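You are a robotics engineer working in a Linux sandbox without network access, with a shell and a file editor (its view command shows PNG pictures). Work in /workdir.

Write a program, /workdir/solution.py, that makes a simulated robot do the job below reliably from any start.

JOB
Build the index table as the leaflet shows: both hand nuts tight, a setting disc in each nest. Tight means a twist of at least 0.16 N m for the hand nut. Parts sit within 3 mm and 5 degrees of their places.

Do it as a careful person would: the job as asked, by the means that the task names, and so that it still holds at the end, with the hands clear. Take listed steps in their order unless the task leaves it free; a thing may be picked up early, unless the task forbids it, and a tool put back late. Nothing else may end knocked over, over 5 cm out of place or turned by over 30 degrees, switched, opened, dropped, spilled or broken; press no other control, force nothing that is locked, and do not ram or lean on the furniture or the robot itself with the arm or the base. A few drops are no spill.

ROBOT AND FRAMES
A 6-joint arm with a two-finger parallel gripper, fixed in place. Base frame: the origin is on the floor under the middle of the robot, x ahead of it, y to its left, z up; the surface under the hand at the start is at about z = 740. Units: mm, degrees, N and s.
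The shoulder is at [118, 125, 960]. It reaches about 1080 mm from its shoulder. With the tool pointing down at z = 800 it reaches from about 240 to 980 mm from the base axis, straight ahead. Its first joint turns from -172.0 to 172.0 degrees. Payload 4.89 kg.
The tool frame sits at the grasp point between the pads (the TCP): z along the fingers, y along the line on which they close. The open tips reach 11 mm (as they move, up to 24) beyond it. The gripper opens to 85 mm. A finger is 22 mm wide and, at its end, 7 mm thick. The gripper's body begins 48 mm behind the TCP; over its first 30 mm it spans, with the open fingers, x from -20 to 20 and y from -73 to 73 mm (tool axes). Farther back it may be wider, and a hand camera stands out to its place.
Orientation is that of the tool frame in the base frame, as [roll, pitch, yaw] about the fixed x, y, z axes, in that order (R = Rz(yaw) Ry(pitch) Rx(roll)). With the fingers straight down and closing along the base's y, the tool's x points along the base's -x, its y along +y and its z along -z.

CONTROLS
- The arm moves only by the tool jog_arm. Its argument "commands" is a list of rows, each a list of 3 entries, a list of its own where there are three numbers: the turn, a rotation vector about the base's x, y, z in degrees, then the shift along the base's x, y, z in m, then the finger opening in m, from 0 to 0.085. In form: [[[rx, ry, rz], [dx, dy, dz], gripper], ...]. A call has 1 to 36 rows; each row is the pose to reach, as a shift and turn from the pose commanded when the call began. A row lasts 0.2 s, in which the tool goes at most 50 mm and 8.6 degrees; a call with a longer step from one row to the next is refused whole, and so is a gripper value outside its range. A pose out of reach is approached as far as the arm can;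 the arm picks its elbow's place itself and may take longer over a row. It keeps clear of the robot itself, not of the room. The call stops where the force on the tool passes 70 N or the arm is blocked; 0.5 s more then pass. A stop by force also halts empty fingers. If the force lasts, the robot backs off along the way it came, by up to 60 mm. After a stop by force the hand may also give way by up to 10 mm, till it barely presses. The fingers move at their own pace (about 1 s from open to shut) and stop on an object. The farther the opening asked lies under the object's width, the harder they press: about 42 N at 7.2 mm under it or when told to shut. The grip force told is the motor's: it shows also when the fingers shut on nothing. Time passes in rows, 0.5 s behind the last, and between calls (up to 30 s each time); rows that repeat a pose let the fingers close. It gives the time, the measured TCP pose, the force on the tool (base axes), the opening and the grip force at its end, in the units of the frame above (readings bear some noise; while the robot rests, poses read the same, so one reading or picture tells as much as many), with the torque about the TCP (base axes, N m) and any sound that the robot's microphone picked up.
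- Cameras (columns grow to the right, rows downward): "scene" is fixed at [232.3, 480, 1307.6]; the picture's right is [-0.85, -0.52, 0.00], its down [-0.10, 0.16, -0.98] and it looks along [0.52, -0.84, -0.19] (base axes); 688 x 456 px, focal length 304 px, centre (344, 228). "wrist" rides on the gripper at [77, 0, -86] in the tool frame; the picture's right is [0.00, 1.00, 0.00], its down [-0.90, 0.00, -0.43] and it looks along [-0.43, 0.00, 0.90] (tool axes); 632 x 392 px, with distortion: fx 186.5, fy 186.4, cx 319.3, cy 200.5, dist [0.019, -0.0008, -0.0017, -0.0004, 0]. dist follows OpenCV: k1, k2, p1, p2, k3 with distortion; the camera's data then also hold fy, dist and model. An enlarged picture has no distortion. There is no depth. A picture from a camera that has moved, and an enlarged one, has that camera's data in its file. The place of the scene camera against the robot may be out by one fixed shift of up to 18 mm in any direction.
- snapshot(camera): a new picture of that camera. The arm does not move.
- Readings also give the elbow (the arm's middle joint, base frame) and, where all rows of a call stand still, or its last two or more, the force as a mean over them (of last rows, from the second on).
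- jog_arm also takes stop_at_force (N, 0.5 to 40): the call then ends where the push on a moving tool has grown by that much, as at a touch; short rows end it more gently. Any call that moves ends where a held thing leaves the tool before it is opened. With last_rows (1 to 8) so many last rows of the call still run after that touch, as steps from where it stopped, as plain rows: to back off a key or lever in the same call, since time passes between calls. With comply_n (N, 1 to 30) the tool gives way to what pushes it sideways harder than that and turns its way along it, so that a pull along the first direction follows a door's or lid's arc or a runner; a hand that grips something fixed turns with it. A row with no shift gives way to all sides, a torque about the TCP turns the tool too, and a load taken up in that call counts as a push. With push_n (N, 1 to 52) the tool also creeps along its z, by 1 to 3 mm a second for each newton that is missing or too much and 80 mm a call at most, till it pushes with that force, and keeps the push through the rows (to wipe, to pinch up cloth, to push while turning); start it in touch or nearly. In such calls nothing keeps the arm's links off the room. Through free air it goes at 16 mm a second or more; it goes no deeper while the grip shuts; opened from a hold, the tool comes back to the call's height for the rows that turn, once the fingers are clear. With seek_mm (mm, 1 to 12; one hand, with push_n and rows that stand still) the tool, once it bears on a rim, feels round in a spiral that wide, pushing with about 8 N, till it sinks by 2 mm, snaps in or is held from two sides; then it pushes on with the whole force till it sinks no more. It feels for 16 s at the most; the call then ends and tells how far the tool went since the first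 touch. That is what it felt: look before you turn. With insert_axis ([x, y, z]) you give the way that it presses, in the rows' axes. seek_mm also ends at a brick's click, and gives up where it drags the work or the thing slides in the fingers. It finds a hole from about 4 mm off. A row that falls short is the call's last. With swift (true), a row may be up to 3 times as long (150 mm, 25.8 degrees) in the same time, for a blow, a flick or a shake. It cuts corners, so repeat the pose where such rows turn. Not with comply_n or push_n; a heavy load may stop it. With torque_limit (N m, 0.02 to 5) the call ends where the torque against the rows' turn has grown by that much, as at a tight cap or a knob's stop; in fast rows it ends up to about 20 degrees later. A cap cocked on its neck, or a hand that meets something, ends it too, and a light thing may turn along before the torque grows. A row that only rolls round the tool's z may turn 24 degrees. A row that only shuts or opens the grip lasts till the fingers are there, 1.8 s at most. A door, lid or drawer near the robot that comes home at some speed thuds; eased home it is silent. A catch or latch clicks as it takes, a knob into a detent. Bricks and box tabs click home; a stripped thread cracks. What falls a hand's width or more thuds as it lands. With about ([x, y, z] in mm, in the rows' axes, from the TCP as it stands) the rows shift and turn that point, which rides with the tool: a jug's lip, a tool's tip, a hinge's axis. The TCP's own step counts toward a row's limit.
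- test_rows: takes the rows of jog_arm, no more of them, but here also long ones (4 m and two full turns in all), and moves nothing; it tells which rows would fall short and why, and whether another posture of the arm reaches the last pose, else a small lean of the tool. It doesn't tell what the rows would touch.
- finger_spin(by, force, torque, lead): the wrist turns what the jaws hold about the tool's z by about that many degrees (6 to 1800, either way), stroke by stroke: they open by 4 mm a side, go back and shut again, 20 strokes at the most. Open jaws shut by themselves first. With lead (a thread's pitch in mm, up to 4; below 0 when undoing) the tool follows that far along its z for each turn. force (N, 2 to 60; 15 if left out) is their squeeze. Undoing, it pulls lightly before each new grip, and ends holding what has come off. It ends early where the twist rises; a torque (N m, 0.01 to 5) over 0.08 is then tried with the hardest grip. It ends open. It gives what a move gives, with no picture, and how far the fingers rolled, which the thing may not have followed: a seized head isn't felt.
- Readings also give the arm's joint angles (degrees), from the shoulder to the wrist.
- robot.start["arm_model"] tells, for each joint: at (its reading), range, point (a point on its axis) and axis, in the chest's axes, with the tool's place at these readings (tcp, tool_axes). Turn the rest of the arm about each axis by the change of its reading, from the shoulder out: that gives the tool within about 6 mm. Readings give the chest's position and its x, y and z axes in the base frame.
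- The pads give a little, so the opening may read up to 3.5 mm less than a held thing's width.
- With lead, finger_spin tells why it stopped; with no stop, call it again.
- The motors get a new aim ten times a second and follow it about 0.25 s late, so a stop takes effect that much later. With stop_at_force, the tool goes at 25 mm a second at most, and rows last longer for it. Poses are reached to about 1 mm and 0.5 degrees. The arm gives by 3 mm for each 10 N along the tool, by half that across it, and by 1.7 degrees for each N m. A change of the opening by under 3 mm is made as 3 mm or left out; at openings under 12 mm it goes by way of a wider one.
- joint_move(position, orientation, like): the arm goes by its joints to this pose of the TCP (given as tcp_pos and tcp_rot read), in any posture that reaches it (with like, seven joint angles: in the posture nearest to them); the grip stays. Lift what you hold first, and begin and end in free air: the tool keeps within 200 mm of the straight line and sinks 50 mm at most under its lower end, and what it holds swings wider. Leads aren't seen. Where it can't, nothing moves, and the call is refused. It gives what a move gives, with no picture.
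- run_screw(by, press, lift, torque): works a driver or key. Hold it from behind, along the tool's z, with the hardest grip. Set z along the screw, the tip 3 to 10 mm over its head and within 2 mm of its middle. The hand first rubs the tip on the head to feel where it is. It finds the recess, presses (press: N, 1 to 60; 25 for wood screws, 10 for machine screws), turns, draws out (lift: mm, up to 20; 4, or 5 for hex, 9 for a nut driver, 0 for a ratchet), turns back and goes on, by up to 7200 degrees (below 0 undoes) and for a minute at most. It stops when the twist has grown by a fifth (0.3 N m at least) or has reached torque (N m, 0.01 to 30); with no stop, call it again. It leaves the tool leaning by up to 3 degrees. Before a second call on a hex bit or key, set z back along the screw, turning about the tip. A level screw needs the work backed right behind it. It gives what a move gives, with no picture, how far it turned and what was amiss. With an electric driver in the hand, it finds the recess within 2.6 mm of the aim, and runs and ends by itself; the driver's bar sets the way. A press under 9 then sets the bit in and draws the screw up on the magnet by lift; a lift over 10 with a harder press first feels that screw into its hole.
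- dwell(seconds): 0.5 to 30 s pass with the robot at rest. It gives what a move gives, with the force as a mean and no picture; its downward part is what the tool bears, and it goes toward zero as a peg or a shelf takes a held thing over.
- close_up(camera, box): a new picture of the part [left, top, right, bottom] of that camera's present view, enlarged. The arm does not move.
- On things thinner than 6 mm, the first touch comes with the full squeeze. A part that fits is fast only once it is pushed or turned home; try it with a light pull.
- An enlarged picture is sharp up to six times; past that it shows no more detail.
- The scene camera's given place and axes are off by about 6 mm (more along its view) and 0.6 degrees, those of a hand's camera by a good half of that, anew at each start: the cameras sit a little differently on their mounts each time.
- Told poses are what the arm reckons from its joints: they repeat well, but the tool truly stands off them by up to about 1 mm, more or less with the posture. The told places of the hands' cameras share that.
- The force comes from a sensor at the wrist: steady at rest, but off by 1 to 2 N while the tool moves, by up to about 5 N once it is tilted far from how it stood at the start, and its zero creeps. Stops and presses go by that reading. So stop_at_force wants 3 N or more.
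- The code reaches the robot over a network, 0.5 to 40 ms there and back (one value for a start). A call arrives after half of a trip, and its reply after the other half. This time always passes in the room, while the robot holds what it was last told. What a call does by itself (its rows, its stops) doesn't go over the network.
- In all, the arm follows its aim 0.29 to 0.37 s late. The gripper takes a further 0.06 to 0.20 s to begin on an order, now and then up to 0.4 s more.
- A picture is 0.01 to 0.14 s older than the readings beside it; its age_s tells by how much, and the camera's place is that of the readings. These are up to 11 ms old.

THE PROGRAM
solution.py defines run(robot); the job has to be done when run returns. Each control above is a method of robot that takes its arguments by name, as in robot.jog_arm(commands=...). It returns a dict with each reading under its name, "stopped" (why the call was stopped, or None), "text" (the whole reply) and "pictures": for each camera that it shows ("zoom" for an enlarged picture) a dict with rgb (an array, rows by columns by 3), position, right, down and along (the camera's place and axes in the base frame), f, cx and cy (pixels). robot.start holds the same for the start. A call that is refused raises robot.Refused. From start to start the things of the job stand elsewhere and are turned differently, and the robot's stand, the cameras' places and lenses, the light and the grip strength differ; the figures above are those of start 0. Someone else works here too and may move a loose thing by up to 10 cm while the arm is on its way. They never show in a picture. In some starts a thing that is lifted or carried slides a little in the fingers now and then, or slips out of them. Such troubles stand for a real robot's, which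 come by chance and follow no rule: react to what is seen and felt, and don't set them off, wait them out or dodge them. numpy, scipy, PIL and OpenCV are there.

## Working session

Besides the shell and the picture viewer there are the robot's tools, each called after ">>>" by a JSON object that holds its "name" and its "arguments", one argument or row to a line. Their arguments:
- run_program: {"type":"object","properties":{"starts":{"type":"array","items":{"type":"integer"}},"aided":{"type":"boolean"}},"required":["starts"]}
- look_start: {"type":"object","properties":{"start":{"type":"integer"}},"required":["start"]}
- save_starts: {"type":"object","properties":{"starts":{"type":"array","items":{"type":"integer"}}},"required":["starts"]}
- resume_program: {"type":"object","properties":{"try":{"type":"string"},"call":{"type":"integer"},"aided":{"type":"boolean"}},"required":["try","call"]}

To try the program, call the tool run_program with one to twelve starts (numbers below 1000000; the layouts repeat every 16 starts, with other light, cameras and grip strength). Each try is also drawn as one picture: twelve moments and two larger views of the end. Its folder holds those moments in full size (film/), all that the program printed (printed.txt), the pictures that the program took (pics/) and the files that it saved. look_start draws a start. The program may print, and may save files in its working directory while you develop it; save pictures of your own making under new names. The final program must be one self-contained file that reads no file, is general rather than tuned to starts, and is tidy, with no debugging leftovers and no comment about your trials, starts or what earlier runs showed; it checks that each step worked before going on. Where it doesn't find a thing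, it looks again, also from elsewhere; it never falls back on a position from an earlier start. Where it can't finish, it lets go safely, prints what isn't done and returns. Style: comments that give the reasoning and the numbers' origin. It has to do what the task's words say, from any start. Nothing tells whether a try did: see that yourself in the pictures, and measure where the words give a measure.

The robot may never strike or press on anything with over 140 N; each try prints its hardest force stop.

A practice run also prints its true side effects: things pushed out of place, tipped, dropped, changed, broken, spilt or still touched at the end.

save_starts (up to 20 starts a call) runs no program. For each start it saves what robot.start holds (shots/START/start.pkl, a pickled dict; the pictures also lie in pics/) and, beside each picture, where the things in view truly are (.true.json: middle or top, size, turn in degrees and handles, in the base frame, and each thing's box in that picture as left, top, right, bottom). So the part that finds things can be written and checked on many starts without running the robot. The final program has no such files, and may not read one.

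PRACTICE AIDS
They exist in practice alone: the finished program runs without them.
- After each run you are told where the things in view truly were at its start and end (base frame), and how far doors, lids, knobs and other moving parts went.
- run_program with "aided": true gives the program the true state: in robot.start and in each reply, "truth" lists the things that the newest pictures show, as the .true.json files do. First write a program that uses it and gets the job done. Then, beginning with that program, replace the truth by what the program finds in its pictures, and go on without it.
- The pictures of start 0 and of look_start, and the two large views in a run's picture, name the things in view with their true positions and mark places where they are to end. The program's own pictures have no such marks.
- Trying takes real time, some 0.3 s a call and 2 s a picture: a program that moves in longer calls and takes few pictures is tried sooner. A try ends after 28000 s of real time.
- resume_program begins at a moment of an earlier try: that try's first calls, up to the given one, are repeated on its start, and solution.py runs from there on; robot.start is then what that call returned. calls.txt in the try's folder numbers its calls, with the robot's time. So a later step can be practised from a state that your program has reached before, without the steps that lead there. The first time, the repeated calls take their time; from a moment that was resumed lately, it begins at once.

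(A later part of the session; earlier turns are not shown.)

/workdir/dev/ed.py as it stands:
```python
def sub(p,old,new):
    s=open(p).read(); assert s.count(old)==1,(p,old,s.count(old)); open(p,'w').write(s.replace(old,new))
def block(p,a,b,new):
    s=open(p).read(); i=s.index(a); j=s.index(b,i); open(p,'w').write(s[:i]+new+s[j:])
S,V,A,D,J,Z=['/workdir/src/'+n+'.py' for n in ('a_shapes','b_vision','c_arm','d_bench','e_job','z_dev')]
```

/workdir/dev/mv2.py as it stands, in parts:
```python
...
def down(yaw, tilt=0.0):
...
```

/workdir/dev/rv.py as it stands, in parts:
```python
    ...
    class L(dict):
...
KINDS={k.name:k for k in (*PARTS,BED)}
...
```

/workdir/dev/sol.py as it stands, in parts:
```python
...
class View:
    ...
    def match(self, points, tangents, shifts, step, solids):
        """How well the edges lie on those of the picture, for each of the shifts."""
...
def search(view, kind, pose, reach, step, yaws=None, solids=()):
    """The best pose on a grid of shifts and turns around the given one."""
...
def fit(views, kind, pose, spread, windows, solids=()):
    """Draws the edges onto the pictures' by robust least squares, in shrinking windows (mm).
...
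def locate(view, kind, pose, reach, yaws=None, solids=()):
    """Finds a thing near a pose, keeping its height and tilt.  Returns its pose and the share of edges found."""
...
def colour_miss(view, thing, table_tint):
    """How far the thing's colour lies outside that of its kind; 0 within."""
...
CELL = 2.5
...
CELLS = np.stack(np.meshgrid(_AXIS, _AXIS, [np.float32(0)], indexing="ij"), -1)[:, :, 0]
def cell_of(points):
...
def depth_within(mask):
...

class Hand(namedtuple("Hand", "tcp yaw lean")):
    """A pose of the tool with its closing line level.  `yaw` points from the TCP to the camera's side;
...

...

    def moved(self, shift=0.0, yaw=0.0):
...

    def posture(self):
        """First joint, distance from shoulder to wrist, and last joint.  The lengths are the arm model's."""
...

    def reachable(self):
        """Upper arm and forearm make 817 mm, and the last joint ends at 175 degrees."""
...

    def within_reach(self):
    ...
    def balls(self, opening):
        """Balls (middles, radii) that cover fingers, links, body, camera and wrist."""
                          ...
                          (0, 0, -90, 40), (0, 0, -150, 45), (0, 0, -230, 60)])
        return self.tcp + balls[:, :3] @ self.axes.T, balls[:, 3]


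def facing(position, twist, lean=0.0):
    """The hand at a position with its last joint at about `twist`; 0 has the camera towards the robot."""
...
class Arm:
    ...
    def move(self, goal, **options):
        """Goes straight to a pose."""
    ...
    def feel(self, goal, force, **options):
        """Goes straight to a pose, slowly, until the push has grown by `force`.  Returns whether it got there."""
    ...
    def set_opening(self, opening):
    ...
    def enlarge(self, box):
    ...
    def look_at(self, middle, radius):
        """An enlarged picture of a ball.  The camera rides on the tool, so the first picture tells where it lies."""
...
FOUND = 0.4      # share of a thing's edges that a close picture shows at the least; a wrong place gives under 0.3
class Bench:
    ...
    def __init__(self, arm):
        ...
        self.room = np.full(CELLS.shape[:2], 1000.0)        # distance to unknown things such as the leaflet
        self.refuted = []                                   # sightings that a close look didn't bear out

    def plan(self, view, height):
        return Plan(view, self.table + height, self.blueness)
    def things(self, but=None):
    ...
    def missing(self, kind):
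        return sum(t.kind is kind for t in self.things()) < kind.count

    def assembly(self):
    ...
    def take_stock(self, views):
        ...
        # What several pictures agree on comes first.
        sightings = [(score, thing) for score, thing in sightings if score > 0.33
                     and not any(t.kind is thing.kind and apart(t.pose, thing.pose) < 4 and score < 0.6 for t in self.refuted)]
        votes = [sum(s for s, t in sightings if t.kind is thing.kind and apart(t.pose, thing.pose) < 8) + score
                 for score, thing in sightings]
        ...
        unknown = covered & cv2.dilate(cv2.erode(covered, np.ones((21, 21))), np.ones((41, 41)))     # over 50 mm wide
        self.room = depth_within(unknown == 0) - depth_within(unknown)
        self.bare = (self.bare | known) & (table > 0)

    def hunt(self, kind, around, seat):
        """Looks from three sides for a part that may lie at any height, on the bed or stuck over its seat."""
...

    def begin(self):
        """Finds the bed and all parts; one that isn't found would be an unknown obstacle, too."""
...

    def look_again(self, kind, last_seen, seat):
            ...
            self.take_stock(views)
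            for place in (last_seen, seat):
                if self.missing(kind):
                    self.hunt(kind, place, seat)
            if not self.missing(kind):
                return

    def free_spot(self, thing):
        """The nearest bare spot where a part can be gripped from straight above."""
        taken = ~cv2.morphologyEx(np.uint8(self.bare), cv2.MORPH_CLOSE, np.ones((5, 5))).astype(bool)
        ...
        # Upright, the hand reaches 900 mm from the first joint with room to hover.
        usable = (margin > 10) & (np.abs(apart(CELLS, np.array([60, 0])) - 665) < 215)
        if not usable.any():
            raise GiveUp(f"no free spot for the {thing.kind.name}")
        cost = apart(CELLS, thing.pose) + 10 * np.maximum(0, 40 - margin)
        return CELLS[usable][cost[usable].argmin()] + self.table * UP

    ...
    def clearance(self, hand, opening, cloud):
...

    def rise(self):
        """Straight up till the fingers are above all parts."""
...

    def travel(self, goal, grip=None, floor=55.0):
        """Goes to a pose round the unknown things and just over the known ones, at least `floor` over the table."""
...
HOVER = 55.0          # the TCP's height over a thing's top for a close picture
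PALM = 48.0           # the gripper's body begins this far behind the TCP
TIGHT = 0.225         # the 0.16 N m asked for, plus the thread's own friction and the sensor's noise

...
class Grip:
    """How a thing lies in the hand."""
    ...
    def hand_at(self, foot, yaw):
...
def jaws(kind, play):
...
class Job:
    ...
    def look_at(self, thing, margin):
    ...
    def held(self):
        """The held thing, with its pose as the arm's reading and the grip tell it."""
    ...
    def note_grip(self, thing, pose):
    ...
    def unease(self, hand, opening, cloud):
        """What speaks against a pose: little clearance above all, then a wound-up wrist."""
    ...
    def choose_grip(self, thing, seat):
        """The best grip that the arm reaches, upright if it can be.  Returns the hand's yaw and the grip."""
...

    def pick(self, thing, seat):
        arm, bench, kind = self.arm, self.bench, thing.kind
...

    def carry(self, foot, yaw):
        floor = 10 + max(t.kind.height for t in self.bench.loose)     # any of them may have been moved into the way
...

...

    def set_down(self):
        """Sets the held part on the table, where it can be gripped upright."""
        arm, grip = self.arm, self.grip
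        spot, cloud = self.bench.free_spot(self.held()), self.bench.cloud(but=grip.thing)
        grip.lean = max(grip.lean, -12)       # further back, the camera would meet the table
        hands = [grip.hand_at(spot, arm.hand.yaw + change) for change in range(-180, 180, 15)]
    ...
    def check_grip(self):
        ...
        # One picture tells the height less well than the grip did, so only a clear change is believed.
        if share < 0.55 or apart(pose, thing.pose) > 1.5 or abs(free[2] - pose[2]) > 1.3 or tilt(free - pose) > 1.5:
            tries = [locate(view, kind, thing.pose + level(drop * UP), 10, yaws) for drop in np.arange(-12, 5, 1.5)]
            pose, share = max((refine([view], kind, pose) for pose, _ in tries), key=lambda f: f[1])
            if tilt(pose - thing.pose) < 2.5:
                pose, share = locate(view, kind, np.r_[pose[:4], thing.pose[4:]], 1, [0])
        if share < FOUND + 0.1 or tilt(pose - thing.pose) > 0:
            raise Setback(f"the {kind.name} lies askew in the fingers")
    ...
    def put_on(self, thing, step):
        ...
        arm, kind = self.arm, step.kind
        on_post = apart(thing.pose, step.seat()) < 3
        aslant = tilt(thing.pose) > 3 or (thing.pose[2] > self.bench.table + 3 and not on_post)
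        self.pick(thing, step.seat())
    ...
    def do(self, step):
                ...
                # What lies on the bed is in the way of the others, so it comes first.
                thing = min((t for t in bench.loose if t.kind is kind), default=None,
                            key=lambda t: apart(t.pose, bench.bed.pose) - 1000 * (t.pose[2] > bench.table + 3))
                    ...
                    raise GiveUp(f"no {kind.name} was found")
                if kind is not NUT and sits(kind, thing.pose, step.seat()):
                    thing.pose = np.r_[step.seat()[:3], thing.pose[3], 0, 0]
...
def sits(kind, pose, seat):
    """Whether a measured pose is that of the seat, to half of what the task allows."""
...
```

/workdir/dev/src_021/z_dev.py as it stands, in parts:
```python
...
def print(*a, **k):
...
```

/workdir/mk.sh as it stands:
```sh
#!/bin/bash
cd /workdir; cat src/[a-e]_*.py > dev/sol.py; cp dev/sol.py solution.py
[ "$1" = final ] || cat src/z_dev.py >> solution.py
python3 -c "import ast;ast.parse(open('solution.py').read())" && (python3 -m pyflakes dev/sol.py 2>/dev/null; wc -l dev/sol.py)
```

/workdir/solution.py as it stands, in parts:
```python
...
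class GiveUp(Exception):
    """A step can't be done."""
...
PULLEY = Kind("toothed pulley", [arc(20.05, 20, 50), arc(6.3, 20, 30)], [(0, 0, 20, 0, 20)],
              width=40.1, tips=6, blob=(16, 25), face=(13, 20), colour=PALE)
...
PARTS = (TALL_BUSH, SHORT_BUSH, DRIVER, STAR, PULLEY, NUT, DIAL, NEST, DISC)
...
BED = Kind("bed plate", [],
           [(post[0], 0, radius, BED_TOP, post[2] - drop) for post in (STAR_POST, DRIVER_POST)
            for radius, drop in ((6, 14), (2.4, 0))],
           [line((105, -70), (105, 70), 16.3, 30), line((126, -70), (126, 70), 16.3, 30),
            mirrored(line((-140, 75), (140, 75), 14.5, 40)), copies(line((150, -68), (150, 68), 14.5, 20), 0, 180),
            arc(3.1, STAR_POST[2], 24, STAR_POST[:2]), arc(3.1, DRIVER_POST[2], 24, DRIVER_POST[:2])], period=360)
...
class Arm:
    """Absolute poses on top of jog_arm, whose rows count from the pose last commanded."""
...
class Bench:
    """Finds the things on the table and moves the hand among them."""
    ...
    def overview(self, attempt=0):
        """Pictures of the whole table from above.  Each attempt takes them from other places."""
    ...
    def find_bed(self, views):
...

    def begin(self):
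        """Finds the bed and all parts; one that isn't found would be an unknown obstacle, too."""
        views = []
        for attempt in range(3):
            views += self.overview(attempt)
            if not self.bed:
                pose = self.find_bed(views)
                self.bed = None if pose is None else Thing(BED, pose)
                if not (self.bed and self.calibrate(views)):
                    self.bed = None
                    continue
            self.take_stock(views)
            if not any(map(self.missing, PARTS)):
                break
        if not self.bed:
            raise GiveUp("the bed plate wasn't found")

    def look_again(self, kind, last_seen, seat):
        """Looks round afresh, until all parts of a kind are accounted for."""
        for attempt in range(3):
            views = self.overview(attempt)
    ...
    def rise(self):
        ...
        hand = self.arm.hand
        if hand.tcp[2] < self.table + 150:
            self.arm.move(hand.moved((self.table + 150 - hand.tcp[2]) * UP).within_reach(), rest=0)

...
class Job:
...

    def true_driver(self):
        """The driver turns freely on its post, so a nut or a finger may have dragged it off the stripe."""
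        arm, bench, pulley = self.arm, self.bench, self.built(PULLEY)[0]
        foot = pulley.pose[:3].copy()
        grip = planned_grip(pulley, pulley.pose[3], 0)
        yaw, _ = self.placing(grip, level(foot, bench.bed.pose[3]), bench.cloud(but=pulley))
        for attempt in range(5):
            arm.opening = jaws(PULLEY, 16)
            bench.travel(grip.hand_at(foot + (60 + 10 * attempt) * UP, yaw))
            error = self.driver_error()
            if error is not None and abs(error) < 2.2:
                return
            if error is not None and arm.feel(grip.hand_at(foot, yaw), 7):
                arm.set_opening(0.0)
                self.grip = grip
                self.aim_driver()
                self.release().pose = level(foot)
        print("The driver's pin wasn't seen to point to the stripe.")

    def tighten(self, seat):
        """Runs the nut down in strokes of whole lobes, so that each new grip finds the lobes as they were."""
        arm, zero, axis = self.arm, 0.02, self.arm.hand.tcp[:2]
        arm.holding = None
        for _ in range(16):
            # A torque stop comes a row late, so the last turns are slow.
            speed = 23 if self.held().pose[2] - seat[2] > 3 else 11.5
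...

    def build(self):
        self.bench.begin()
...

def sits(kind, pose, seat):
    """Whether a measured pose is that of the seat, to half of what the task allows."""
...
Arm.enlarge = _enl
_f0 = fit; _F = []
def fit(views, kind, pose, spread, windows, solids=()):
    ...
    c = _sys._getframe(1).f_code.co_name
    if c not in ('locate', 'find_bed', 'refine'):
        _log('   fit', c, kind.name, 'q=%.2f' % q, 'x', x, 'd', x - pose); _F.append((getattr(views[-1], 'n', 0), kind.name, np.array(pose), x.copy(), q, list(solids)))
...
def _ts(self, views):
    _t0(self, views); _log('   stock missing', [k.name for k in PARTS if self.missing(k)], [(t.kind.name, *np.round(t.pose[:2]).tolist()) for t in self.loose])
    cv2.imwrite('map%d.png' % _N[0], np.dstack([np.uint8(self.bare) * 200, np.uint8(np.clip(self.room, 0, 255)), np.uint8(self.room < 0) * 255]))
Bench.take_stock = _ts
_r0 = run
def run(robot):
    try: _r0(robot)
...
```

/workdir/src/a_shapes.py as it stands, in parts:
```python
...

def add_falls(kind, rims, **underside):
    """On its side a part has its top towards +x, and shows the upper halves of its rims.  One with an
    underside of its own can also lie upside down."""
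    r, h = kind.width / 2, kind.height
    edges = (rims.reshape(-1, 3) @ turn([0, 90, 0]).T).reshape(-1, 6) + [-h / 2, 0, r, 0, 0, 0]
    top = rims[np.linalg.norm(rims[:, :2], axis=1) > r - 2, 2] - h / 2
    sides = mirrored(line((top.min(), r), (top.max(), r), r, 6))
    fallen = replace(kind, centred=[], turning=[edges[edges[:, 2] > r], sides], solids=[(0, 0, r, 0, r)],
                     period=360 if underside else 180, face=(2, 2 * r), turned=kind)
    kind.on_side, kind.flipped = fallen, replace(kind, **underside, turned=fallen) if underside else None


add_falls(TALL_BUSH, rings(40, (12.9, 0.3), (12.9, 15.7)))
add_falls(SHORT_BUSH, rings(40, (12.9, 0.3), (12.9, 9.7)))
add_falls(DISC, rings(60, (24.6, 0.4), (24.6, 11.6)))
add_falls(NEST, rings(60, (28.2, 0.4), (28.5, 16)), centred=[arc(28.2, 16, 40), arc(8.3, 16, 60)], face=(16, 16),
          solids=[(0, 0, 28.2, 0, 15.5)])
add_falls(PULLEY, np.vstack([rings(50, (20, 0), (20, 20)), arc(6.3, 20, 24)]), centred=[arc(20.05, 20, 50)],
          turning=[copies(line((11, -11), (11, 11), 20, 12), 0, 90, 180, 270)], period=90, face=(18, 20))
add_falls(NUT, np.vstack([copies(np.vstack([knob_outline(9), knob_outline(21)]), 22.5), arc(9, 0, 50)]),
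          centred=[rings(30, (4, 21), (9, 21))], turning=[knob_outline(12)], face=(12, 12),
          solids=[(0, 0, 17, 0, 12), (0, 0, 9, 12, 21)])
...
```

View /tmp/m.png

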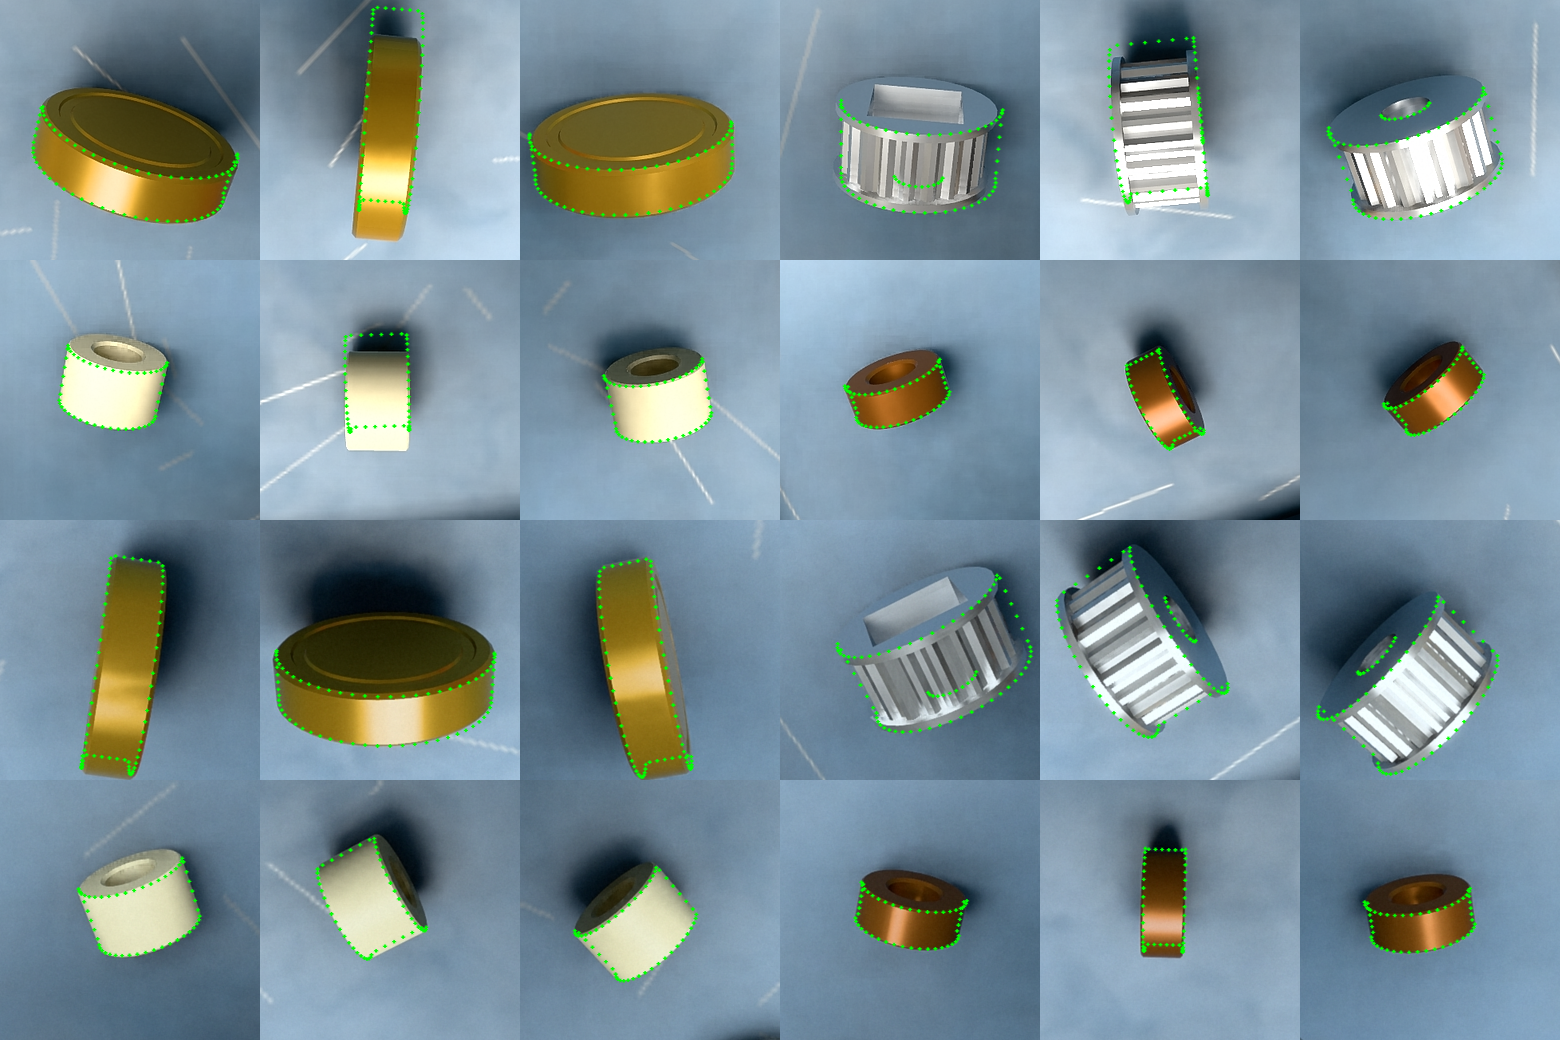

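```bash
cd /workdir; PYTHONPATH=dev python3 - <<'E'
from ed import *
block(S,"def add_falls(","add_falls(TALL_BUSH",'''def add_falls(kind, rims, **underside):
    """On its side a part has its top towards +x and shows the upper halves of its rims.  One with an
    underside of its own can also lie upside down."""
    r = max(kind.width / 2, np.abs(rims[:, 0]).max())
    edges = (rims.reshape(-1, 3) @ turn([0, 90, 0]).T).reshape(-1, 6) + [-kind.height / 2, 0, r, 0, 0, 0]
    kind.on_side = replace(kind, centred=[], turning=[edges[edges[:, 2] > r]], solids=[(0, 0, r, 0, r)],
                           period=360 if underside else 180, face=(2, 2 * r), turned=kind)
    if underside:
        kind.flipped = replace(kind, **underside, on_side=None, turned=kind.on_side)


''')
sub(S,"add_falls(DISC, rings(60, (24.6, 0.4), (24.6, 11.6)))","add_falls(DISC, rings(60, (24.8, 0.5), (24.8, 11.5)))")
sub(S,"rings(40, (12.9, 0.3), (12.9, 15.7))","rings(60, (12.9, 0.3), (12.9, 15.7))")
sub(S,"rings(40, (12.9, 0.3), (12.9, 9.7))","rings(60, (12.9, 0.3), (12.9, 9.7))")
sub(S,"rings(50, (20, 0), (20, 20)), arc(6.3, 20, 24)","rings(60, (20, 0), (20, 20)), arc(6.3, 20, 24)")
sub(S,"arc(9, 0, 50)]),","arc(9.3, 0, 50)]),")
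sub(S,"rings(30, (4, 21), (9, 21))","rings(30, (4.2, 21), (9.3, 21))")

# arm: the elbow-side wrist joint as a ball
block(A,"    def posture(self):","    def reachable",'''    def wrist(self):
        """The first joint's angle, the forearm's end and the way from there to the tool's axis.
        The lengths are the arm model's."""
        axes = self.axes
        point = self.tcp - 242 * axes[:, 2]
        swing = bearing(point - SHOULDER) - np.degrees(np.arcsin(134 / max(134, apart(point, SHOULDER))))
        outward = np.cross(axes[:, 2], heading(swing + 90))
        return swing, point - 100 * outward / np.linalg.norm(outward), outward

    def posture(self):
        """First joint, distance from shoulder to wrist, and last joint."""
        swing, wrist, outward = self.wrist()
        arm = wrist - SHOULDER
        return swing, np.hypot(arm @ heading(swing), arm[2]), bearing(outward @ self.axes * [-1, 1, 1])

''')
sub(A,"class Hand(namedtuple","SHOULDER = np.array([60.0, 0.0, 960.0])      # where the first two joints' axes meet\n\n\nclass Hand(namedtuple")
sub(A,"        return self.tcp + balls[:, :3] @ self.axes.T, balls[:, 3]",
      "        return np.vstack([self.tcp + balls[:, :3] @ self.axes.T, self.wrist()[1]]), np.r_[balls[:, 3], 55]")

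# bench
sub(D,"""        self.refuted = []                                   # sightings that a close look didn't bear out
""","""        self.refuted = []                                   # sightings that a close look didn't bear out
        self.strays = []                                    # where small things lie that fit no upright part
""")
sub(D,"""        return sum(t.kind is kind for t in self.things()) < kind.count
""","""        return sum(t.kind.name == kind.name for t in self.things()) < kind.count

    def possible(self, thing):
        \"\"\"Whether a sighting keeps out of the known things; their edges can mimic a part.\"\"\"
        points = thing.edges()[0] - thing.kind.height / 2 * UP
        inside = [(apart(points, np.array([x, y])) < radius - 2) & (bottom + 1 < points[:, 2]) & (points[:, 2] < top - 1)
                  for x, y, radius, bottom, top in self.solids(but=thing)]
        return np.any(inside, 0).mean() < 0.25

    def doubted(self, thing):
        return any(t.kind is thing.kind and np.linalg.norm((t.pose - thing.pose)[:3]) < 4 for t in self.refuted)
""")
sub(D,"""        sightings = [(score, thing) for score, thing in sightings if score > 0.33
                     and not any(t.kind is thing.kind and apart(t.pose, thing.pose) < 4 and score < 0.6 for t in self.refuted)]
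""","""        sightings = [(score, thing) for score, thing in sightings if score > (0.6 if self.doubted(thing) else 0.33)]
""")
sub(D,"""        self.room = depth_within(unknown == 0) - depth_within(unknown)
""","""        self.room = depth_within(unknown == 0) - depth_within(unknown)
        _, labels, stats, _ = cv2.connectedComponentsWithStats(cv2.morphologyEx(covered - unknown, cv2.MORPH_OPEN, np.ones((3, 3))))
        self.strays = [CELLS[labels == k].mean(0) for k in np.flatnonzero(np.abs(stats[:, 4] * CELL ** 2 - 2100) < 2000)]
""")
block(D,"    def hunt(","    def begin(",'''    def upright_guesses(self, views, kind, middle, seat):
        """The places at any height, and one over the seat, where a part's round edges show in all views."""
        heights = np.arange(0, 100, 3)[:, None] * UP
        edges = Thing(kind, level(middle)).edges(slice(kind.n_centred))
        for shifts, n in (((grid(140, 2.5) + heights[:, None]).reshape(-1, 3), 10),
                          (heights + np.r_[seat[:2] - middle[:2], 0], 1)):
            scores = sum(view.match(*edges, shifts, 2.5, ()) for view in views)
            for thing in self.things():
                if thing.kind is kind:
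                    scores[np.linalg.norm(middle + shifts - thing.pose[:3], axis=1) < 9] = -9
            for _ in range(n):
                spot = shifts[scores.argmax()]
                scores[np.linalg.norm(shifts - spot, axis=1) < 10] = -9
                for way_up in filter(None, (kind, kind.flipped)):
                    yield way_up, search(views[1], way_up, level(middle + spot), 2.4, 1.2)

    def fallen_guesses(self, views, kind, middle):
        """For each direction the best place of a part on its side, resting on whatever is under it."""
        relief, cloud = np.zeros(CELLS.shape[:2], np.float32), self.cloud()
        np.maximum.at(relief, cell_of(cloud), cloud[:, 2] - self.table)
        shifts = grid(140, 2.5)
        shifts[:, 2] = cv2.dilate(relief, np.ones((3, 3)))[cell_of(middle + shifts)]
        for yaw in np.arange(0, kind.period, 12):
            scores = sum(view.match(*Thing(kind, level(middle, yaw)).edges(), shifts, 2.5, ()) for view in views)
            yield kind, level(middle + shifts[scores.argmax()], yaw)

    def hunt(self, kind, around, seat):
        """Looks from three sides for a part that has fallen: it may lie any way up and on other things."""
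        arm, views = self.arm, []
        middle = np.r_[around[:2], self.table]
        for twist in (-100, 0, 100):
            hand = facing(middle + 190 * UP, twist)
            self.travel(self.vantage(hand.moved(-15 * heading(hand.yaw))), floor=140)
            views.append(arm.look_at(middle + 40 * UP, 140))
        table_tint = arm.enlarge([130, 0, 510, 235]).table_tint(self.blueness)
        guesses = list(self.upright_guesses(views, kind, middle, seat))
        if kind.on_side:
            guesses += self.fallen_guesses(views, kind.on_side, middle)
        found, solids = [], self.solids()
        for way_up, guess in guesses:
            for slant in (0, 15):
                spread = [5, 5, 5, 5 * bool(way_up.period), slant, slant]
                pose, share = fit(views, way_up, guess, spread, (3, 3, 2, 2, 1.2, 0.8, 0.5, 0.35, 0.35), solids)
                thing = Thing(way_up, pose)
                # A slant lets the edges settle on the wrong chamfers, so it has to fit clearly better.
                score = share - 0.12 * bool(slant) - 8 * min(colour_miss(view, thing, table_tint) for view in views)
                if self.possible(thing):
                    found.append((score - 0.2 * self.doubted(thing), thing))
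        score, thing = max(found, key=lambda f: f[0], default=(0, None))
        if score > FOUND:
            self.loose.append(thing)

''')
sub(D,"""            for place in (last_seen, seat):
                if self.missing(kind):
                    self.hunt(kind, place, seat)
""","""            places = [*sorted(self.strays, key=lambda p: apart(p, last_seen))[:2], last_seen, seat]
            for k, place in enumerate(places):
                if self.missing(kind) and all(apart(place, other) > 40 for other in places[:k]):
                    self.hunt(kind, place, seat)
""")
sub(D,'''    def free_spot(self, thing):
        """The nearest bare spot where a part can be gripped from straight above."""''','''    def free_spot(self, thing, space):
        """The nearest bare spot where a part can be gripped from straight above, with `space` round it if it can be."""''')
sub(D,"np.abs(apart(CELLS, np.array([60, 0])) - 665)","np.abs(apart(CELLS, SHOULDER) - 665)")
sub(D,"10 * np.maximum(0, 40 - margin)","10 * np.maximum(0, space - margin)")
sub(D,"""    def rise(self):""","""    def vantage(self, hand):
        \"\"\"A pose to look from, drawn towards the robot as far as its reach and the unknown things demand.\"\"\"
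        for _ in range(12):
            if hand.reachable() and self.clearance(hand, 85, np.zeros((0, 3))) > 10:
                break
            hand = hand.moved(-15 * heading(bearing(hand.tcp)))
        return hand.within_reach()

    def rise(self):""")

# job
block(J,"    def pick(self, thing, seat):","    def carry(",'''    def sight(self, thing, reach, yaws=None):
        """Measures a loose part from where the hand is, and sees whether it lies upside down."""
        view, solids = self.look_at(thing, reach + 5), self.bench.solids(but=thing)
        pose, share = locate(view, thing.kind, thing.pose, reach, yaws, solids)
        found = Thing(thing.kind, pose)
        if thing.kind.flipped:
            pose, other = locate(view, thing.kind.flipped, thing.pose, reach, None, solids)
            if other > share + 0.1:
                found, share = Thing(thing.kind.flipped, pose), other
        if share < FOUND:
            self.bench.refuted.append(thing)
            raise Setback(f"the {thing.kind.name} isn't where it was")
        thing.kind, thing.pose = found.kind, found.pose

    def reach_for(self, hand):
        if not self.arm.feel(hand, 7):
            self.shunned.append(hand.yaw)
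            raise Setback("the fingers met something on the way down")

    def grasp(self, width):
        arm = self.arm
        arm.set_opening(0.0)
        if abs(arm.width - width) > 3.5:
            self.shunned.append(arm.hand.yaw)
            raise Setback("the grip failed")
        arm.holding = width

    def pick(self, thing, seat):
        arm, bench, kind = self.arm, self.bench, thing.kind
        yaw, grip = self.choose_grip(thing, seat)
        arm.opening = 85.0
        hand = grip.hand_at(thing.pose[:3], yaw)
        bench.travel(hand.moved((thing.pose[2] + kind.height + HOVER - hand.tcp[2]) * UP), floor=40)
        self.sight(thing, 15)
        if thing.kind is not kind:
            self.stand_up(thing)
            raise Setback(f"the {kind.name} lay upside down")
        pose = thing.pose
        if kind.period:
            yaw += wrap(pose[3] - grip.spin - yaw, kind.period)
        hand = grip.hand_at(pose[:3], yaw)
        arm.opening = jaws(kind, 18)
        arm.move(hand.moved((kind.height - kind.tips + 12) * UP), step=15, rest=2)
        self.reach_for(hand)
        thing.pose, share = locate(self.look_at(thing, 8), kind, pose, 4, [0], bench.solids(but=thing))
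        if share < FOUND or apart(pose, thing.pose) > 3:
            self.shunned.append(yaw)
            raise Setback(f"the {kind.name} isn't between the fingers")
        self.grasp(kind.width)
        self.note_grip(thing, thing.pose)

    def turning_grips(self, thing):
        """The ways to grip a fallen part: the hand, the width, and the part's kind and grip when it is set down."""
        kind, after = thing.kind, thing.kind.turned
        if after.turned:        # upside down
            ways = [(spin, BACK, FORTH) for spin in np.arange(22.5, 360, 45)]
        else:
            ways = [(spin + half, *leans) for spin in range(0, 360, kind.period)
                    for half, leans in ((0, (BACK, FORTH)), (180, (FORTH, BACK)))]
            # Where neither is within reach, it is taken by its faces and first brought nearer.
            ways += [(spin, lean, lean) for spin in (90, 270) for lean in (0, 25, 50)]
        for spin, lean, last in ways:
            then, width = (kind, after.height) if lean == last else (after, kind.width)
            # The part's middle lies near the corner of the pads that is lowest while the part is flat.
            pad = np.array([-5 * np.sign(lean if after.turned else last), 0, fingertip(width) - 3])
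            hand = Hand(thing.at(kind.height / 2 * UP), thing.pose[3] + spin, lean)
            tcp = hand.tcp - hand.axes @ pad
            corner = min((tcp + hand.axes @ [x, 0, fingertip(width)])[2] for x in (-11, 11))
            tcp[2] += max(0, thing.pose[2] + 2.5 - corner)
            foot = (hand.tcp - tcp) @ hand.axes - then.height / 2 * hand._replace(lean=last).axes[2]
            yield hand._replace(tcp=tcp), width, then, Grip(thing, foot, -spin * (lean == last), last)

    def stand_up(self, thing):
        """Stands a fallen part up by quarter turns: the hand takes it leaning one way, and sets it down leaning
        the other."""
        arm, bench = self.arm, self.bench
        for _ in range(4):
            if not thing.kind.turned:
                return
            # Seen along its axis, a part on its side shows its place best.
            hands = [Hand(thing.at((thing.kind.height + HOVER) * UP), thing.pose[3] + half, 0.0) for half in (0, 180)]
            arm.opening = 85.0
            bench.travel(bench.vantage(hands[abs(hands[0].posture()[2]) > 150]), floor=60)
            self.sight(thing, 20, np.arange(-15, 16, 3))
            cloud = bench.cloud(but=thing)
            cost, hand, width, then, grip = min(
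                ((self.unease(hand, width + 16, cloud) + self.unease(hand.moved(45 * UP), width + 16, cloud)
                  + 100 * (then is thing.kind), hand, width, then, grip)
                 for hand, width, then, grip in self.turning_grips(thing)), key=lambda o: o[0])
            if cost == np.inf:
                raise Setback(f"the {then.name} lies out of reach")
            arm.opening = width + 16
            bench.travel(hand.moved(45 * UP))
            self.reach_for(hand)
            self.grasp(width)
            thing.kind, self.grip = then, grip
            arm.move(hand.moved(45 * UP))
            self.set_down(space=100)
            arm.move(arm.hand.moved(45 * UP), step=15)
        raise Setback(f"the {thing.kind.name} couldn't be stood up")

''')
sub(J,"""TIGHT = 0.225""","""BACK, FORTH = -38, 54  # leans, a quarter turn apart, at which camera and gripper stay clear of the table
TIGHT = 0.225""")
sub(J,"    def set_down(self):","    def set_down(self, space=40):")
sub(J,"self.bench.free_spot(self.held())","self.bench.free_spot(self.held(), space)")
sub(J,"grip.lean = max(grip.lean, -12)       # further back, the camera would meet the table","grip.lean = np.clip(grip.lean, BACK, FORTH)")
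sub(J,"""        on_post = apart(thing.pose, step.seat()) < 3
""","""        self.stand_up(thing)
        on_post = apart(thing.pose, step.seat()) < 3
""")
sub(J,"thing = min((t for t in bench.loose if t.kind is kind), default=None,","thing = min((t for t in bench.loose if t.kind.name == kind.name), default=None,")
sub(J,"if kind is not NUT and sits(kind, thing.pose, step.seat()):","if thing.kind is kind and kind is not NUT and sits(kind, thing.pose, step.seat()):")
sub(J,"""        if share < 0.55 or apart(pose, thing.pose) > 1.5 or abs(free[2] - pose[2]) > 1.3 or tilt(free - pose) > 1.5:""",
"""        askew = False
        if share < 0.55 or apart(pose, thing.pose) > 1.5 or abs(free[2] - pose[2]) > 1.3 or tilt(free - pose) > 1.5:""")
sub(J,"""            if tilt(pose - thing.pose) < 2.5:
                pose, share = locate(view, kind, np.r_[pose[:4], thing.pose[4:]], 1, [0])
        if share < FOUND + 0.1 or tilt(pose - thing.pose) > 0:""","""            askew = tilt(pose - thing.pose) > 2.5
            pose, share = locate(view, kind, np.r_[pose[:4], thing.pose[4:]], 1, [0])
        if askew or share < FOUND + 0.1:""")
E
./mk.sh; cat > dev/t5.py <<'E'
# flipped-vs-upright margin on the logged pick pictures
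from rv import *
import collections
d=collections.defaultdict(list)
for run in sys.argv[1:]:
    try: L,V,F=views(run)
    except Exception as e: print(run,'skip'); continue
    who={v[0]:v[1] for v in V}; seen=set()
    for n,name,prior,x,q,solids in F:
        k=KINDS.get(name)
        if k and k.flipped and who.get(n,'').startswith('pick') and L[n].opening>80:
            d[name].append((locate(L[n],k.flipped,prior,15,None,solids)[1]-q,run,n))
for k,v in d.items(): print(k,len(v),np.percentile([a[0] for a in v],[0,50,90,100]),max(v))
E
cd dev; time python3 t5.py $(cd ../runs; ls -d 018* 019* 021*)
```

```text
1508 dev/sol.py
toothed pulley 16 [-0.49 -0.48 -0.48 -0.48] (np.float32(-0.47800514), '019_start27', 84)
hand nut 31 [-0.73 -0.57 -0.52 -0.48] (np.float32(-0.47710386), '019_start27', 112)
disc nest 67 [-0.37 -0.26 -0.19 -0.14] (np.float32(-0.1372326), '019_start30', 550)
real	0m17.948s
user	0m17.470s
sys	0m0.407s
```

```bash
cd /workdir; PYTHONPATH=dev python3 - <<'E'
from ed import *
block(D,"    def begin(self):","    def look_again(",'''    def begin(self):
        """Finds the bed and all parts; one that isn't found would be an unknown obstacle, too."""
        views, calibrated = [], False
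        for attempt in range(3):
            try:
                views += self.overview(attempt)
                if not calibrated:
                    pose = self.find_bed(views)
                    self.bed = None if pose is None else Thing(BED, pose)
                    calibrated = self.bed and self.calibrate(views)
            except Setback as setback:
                print(f"looking round: {setback}")
            if calibrated:
                self.take_stock(views)
                if not any(map(self.missing, PARTS)):
                    break
        if not calibrated:
            raise GiveUp("the bed plate wasn't found")

''')
block(J,"    def true_driver(self):","    def tighten(",'''    def true_driver(self):
        """The driver turns freely on its post, so a nut or a finger may have dragged it off the stripe."""
        arm, bench, pulley = self.arm, self.bench, self.built(PULLEY)[0]
        foot = pulley.pose[:3].copy()
        grip = planned_grip(pulley, pulley.pose[3], 0)
        yaw, _ = self.placing(grip, level(foot, bench.bed.pose[3]), bench.cloud(but=pulley))
        for attempt in range(5):
            try:
                arm.opening = jaws(PULLEY, 16)
                bench.travel(grip.hand_at(foot + (60 + 10 * attempt) * UP, yaw))
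                error = self.driver_error()
                if error is not None and abs(error) < 2.2:
                    return
                if error is not None:
                    self.reach_for(grip.hand_at(foot, yaw))
                    self.grasp(PULLEY.width)
                    self.grip = grip
                    self.aim_driver()
            except Setback as setback:
                print(f"turning the driver: {setback}")
            self.grip, pulley.pose = None, level(foot)
            arm.set_opening(jaws(PULLEY, 12))
        print("The driver's pin wasn't seen to point to the stripe.")

''')
block(J,"    def build(self):","def sits(",'''    def give_up(self, step):
        """Leaves the hand empty and clear.  A part that can't be taken to a free spot is lowered till it bears."""
        try:
            self.let_go(step)
        except (Setback, GiveUp):
            if self.arm.holding:
                self.arm.feel(self.arm.hand.moved(-150 * UP), 5)
            self.arm.set_opening(jaws(step.kind, 14))
            self.bench.rise()

    def build(self):
        self.bench.begin()
        steps = self.steps()
        for k, step in enumerate(steps):
            try:
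                self.do(step)
            except GiveUp as reason:
                print(f"Not done ({reason}):", ", ".join(s.name for s in steps[k:]))
                self.give_up(step)
                return
            if step.kind is NUT or step is steps[-1]:
                self.true_driver()
        self.bench.rise()
        print("All steps are done.")


''')
sub(D,"""        if hand.tcp[2] < self.table + 150:
            self.arm.move(hand.moved((self.table + 150 - hand.tcp[2]) * UP).within_reach(), rest=0)""",
"""        if hand.tcp[2] < self.table + 170:
            self.arm.move(hand.moved((self.table + 170 - hand.tcp[2]) * UP).within_reach(), rest=0)""")
sub(Z,"    if c not in ('locate', 'find_bed', 'refine'):","    if c == 'hunt': _H.append((q, kind, x.copy()))\n    elif c not in ('locate', 'find_bed', 'refine'):")
sub(Z,"_f0 = fit; _F = []","_f0 = fit; _F = []; _H = []")
sub(Z,"_r0 = run\n","""def _way(k): return 'up' if not k.turned else 'flipped' if k.turned.turned else 'side'
_h0 = Bench.hunt
def _hunt(self, kind, around, seat):
    _H.clear(); n = len(self.loose); _h0(self, kind, around, seat)
    for q, k, x in sorted(_H, key=lambda h: -h[0])[:3]: _log('   hunt cand %s q=%.2f' % (_way(k), q), x, self.possible(Thing(k, x)))
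    if len(self.loose) > n: t = self.loose[-1]; _log('>>> hunt found', _way(t.kind), np.round(t.pose - level(self.table * UP)), ['%.2f' % h[0] for h in _H if np.allclose(h[2], t.pose)][:1])
Bench.hunt = _hunt
_r0 = run
""")
sub(Z,"for t in self.loose])\n","for t in self.loose], 'strays', [np.round(s[:2]).tolist() for s in self.strays])\n")
E
cat > dev/x_drop.py <<'E'

# ---- fault injection: lets a part go on its way to its seat
_RNG = [None]; _DROP = [None]; _DONE = set()
_p0 = Job.put_on
def _put(self, thing, step):
    if _RNG[0] is None: _RNG[0] = np.random.default_rng(int(self.arm.wide.rgb.sum()))
    _DROP[0] = None
    if step.name not in _DONE and _RNG[0].random() < _P.get(step.kind.name, 0.3): _DROP[0] = (step.seat(), _RNG[0].uniform(0, 120))
    _DONE.add(step.name)
    try: _p0(self, thing, step)
    finally: _DROP[0] = None
Job.put_on = _put
_s1 = Arm.send
def _send(self, hands, **o):
    if _DROP[0] and self.holding and _who() == 'travel<carry' and apart(hands[-1].tcp, _DROP[0][0]) < 8:
        seat, d = _DROP[0]; _DROP[0] = None
        k = next((k for k, h in enumerate(hands) if apart(h.tcp, seat) < d + 40), len(hands) - 1)
        hands = (hands + hands[-1:] * 3)[:min(36, k + 4)]
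        real = self.robot.jog_arm; w = min(85, self.holding + 14) / 1000; self.holding = None
        class R:
            Refused = self.robot.Refused
            def jog_arm(s, commands, **o): return real(commands=[[a, b, w if i >= k else c] for i, (a, b, c) in enumerate(commands)], **o)
        robot, self.robot = self.robot, R()
        try: _s1(self, hands, **o)
        finally: self.robot = robot
        raise Setback('injected drop at %d mm' % d)
    return _s1(self, hands, **o)
Arm.send = _send
_P = {'tall bush': .35, 'short bush': .35, 'driver wheel': .2, 'star wheel': .2, 'toothed pulley': .35, 'hand nut': .3, 'dial plate': .2, 'disc nest': .2, 'setting disc': .2}
E
./mk.sh; cat dev/x_drop.py >> solution.py
```

```text
1525 dev/sol.py
```

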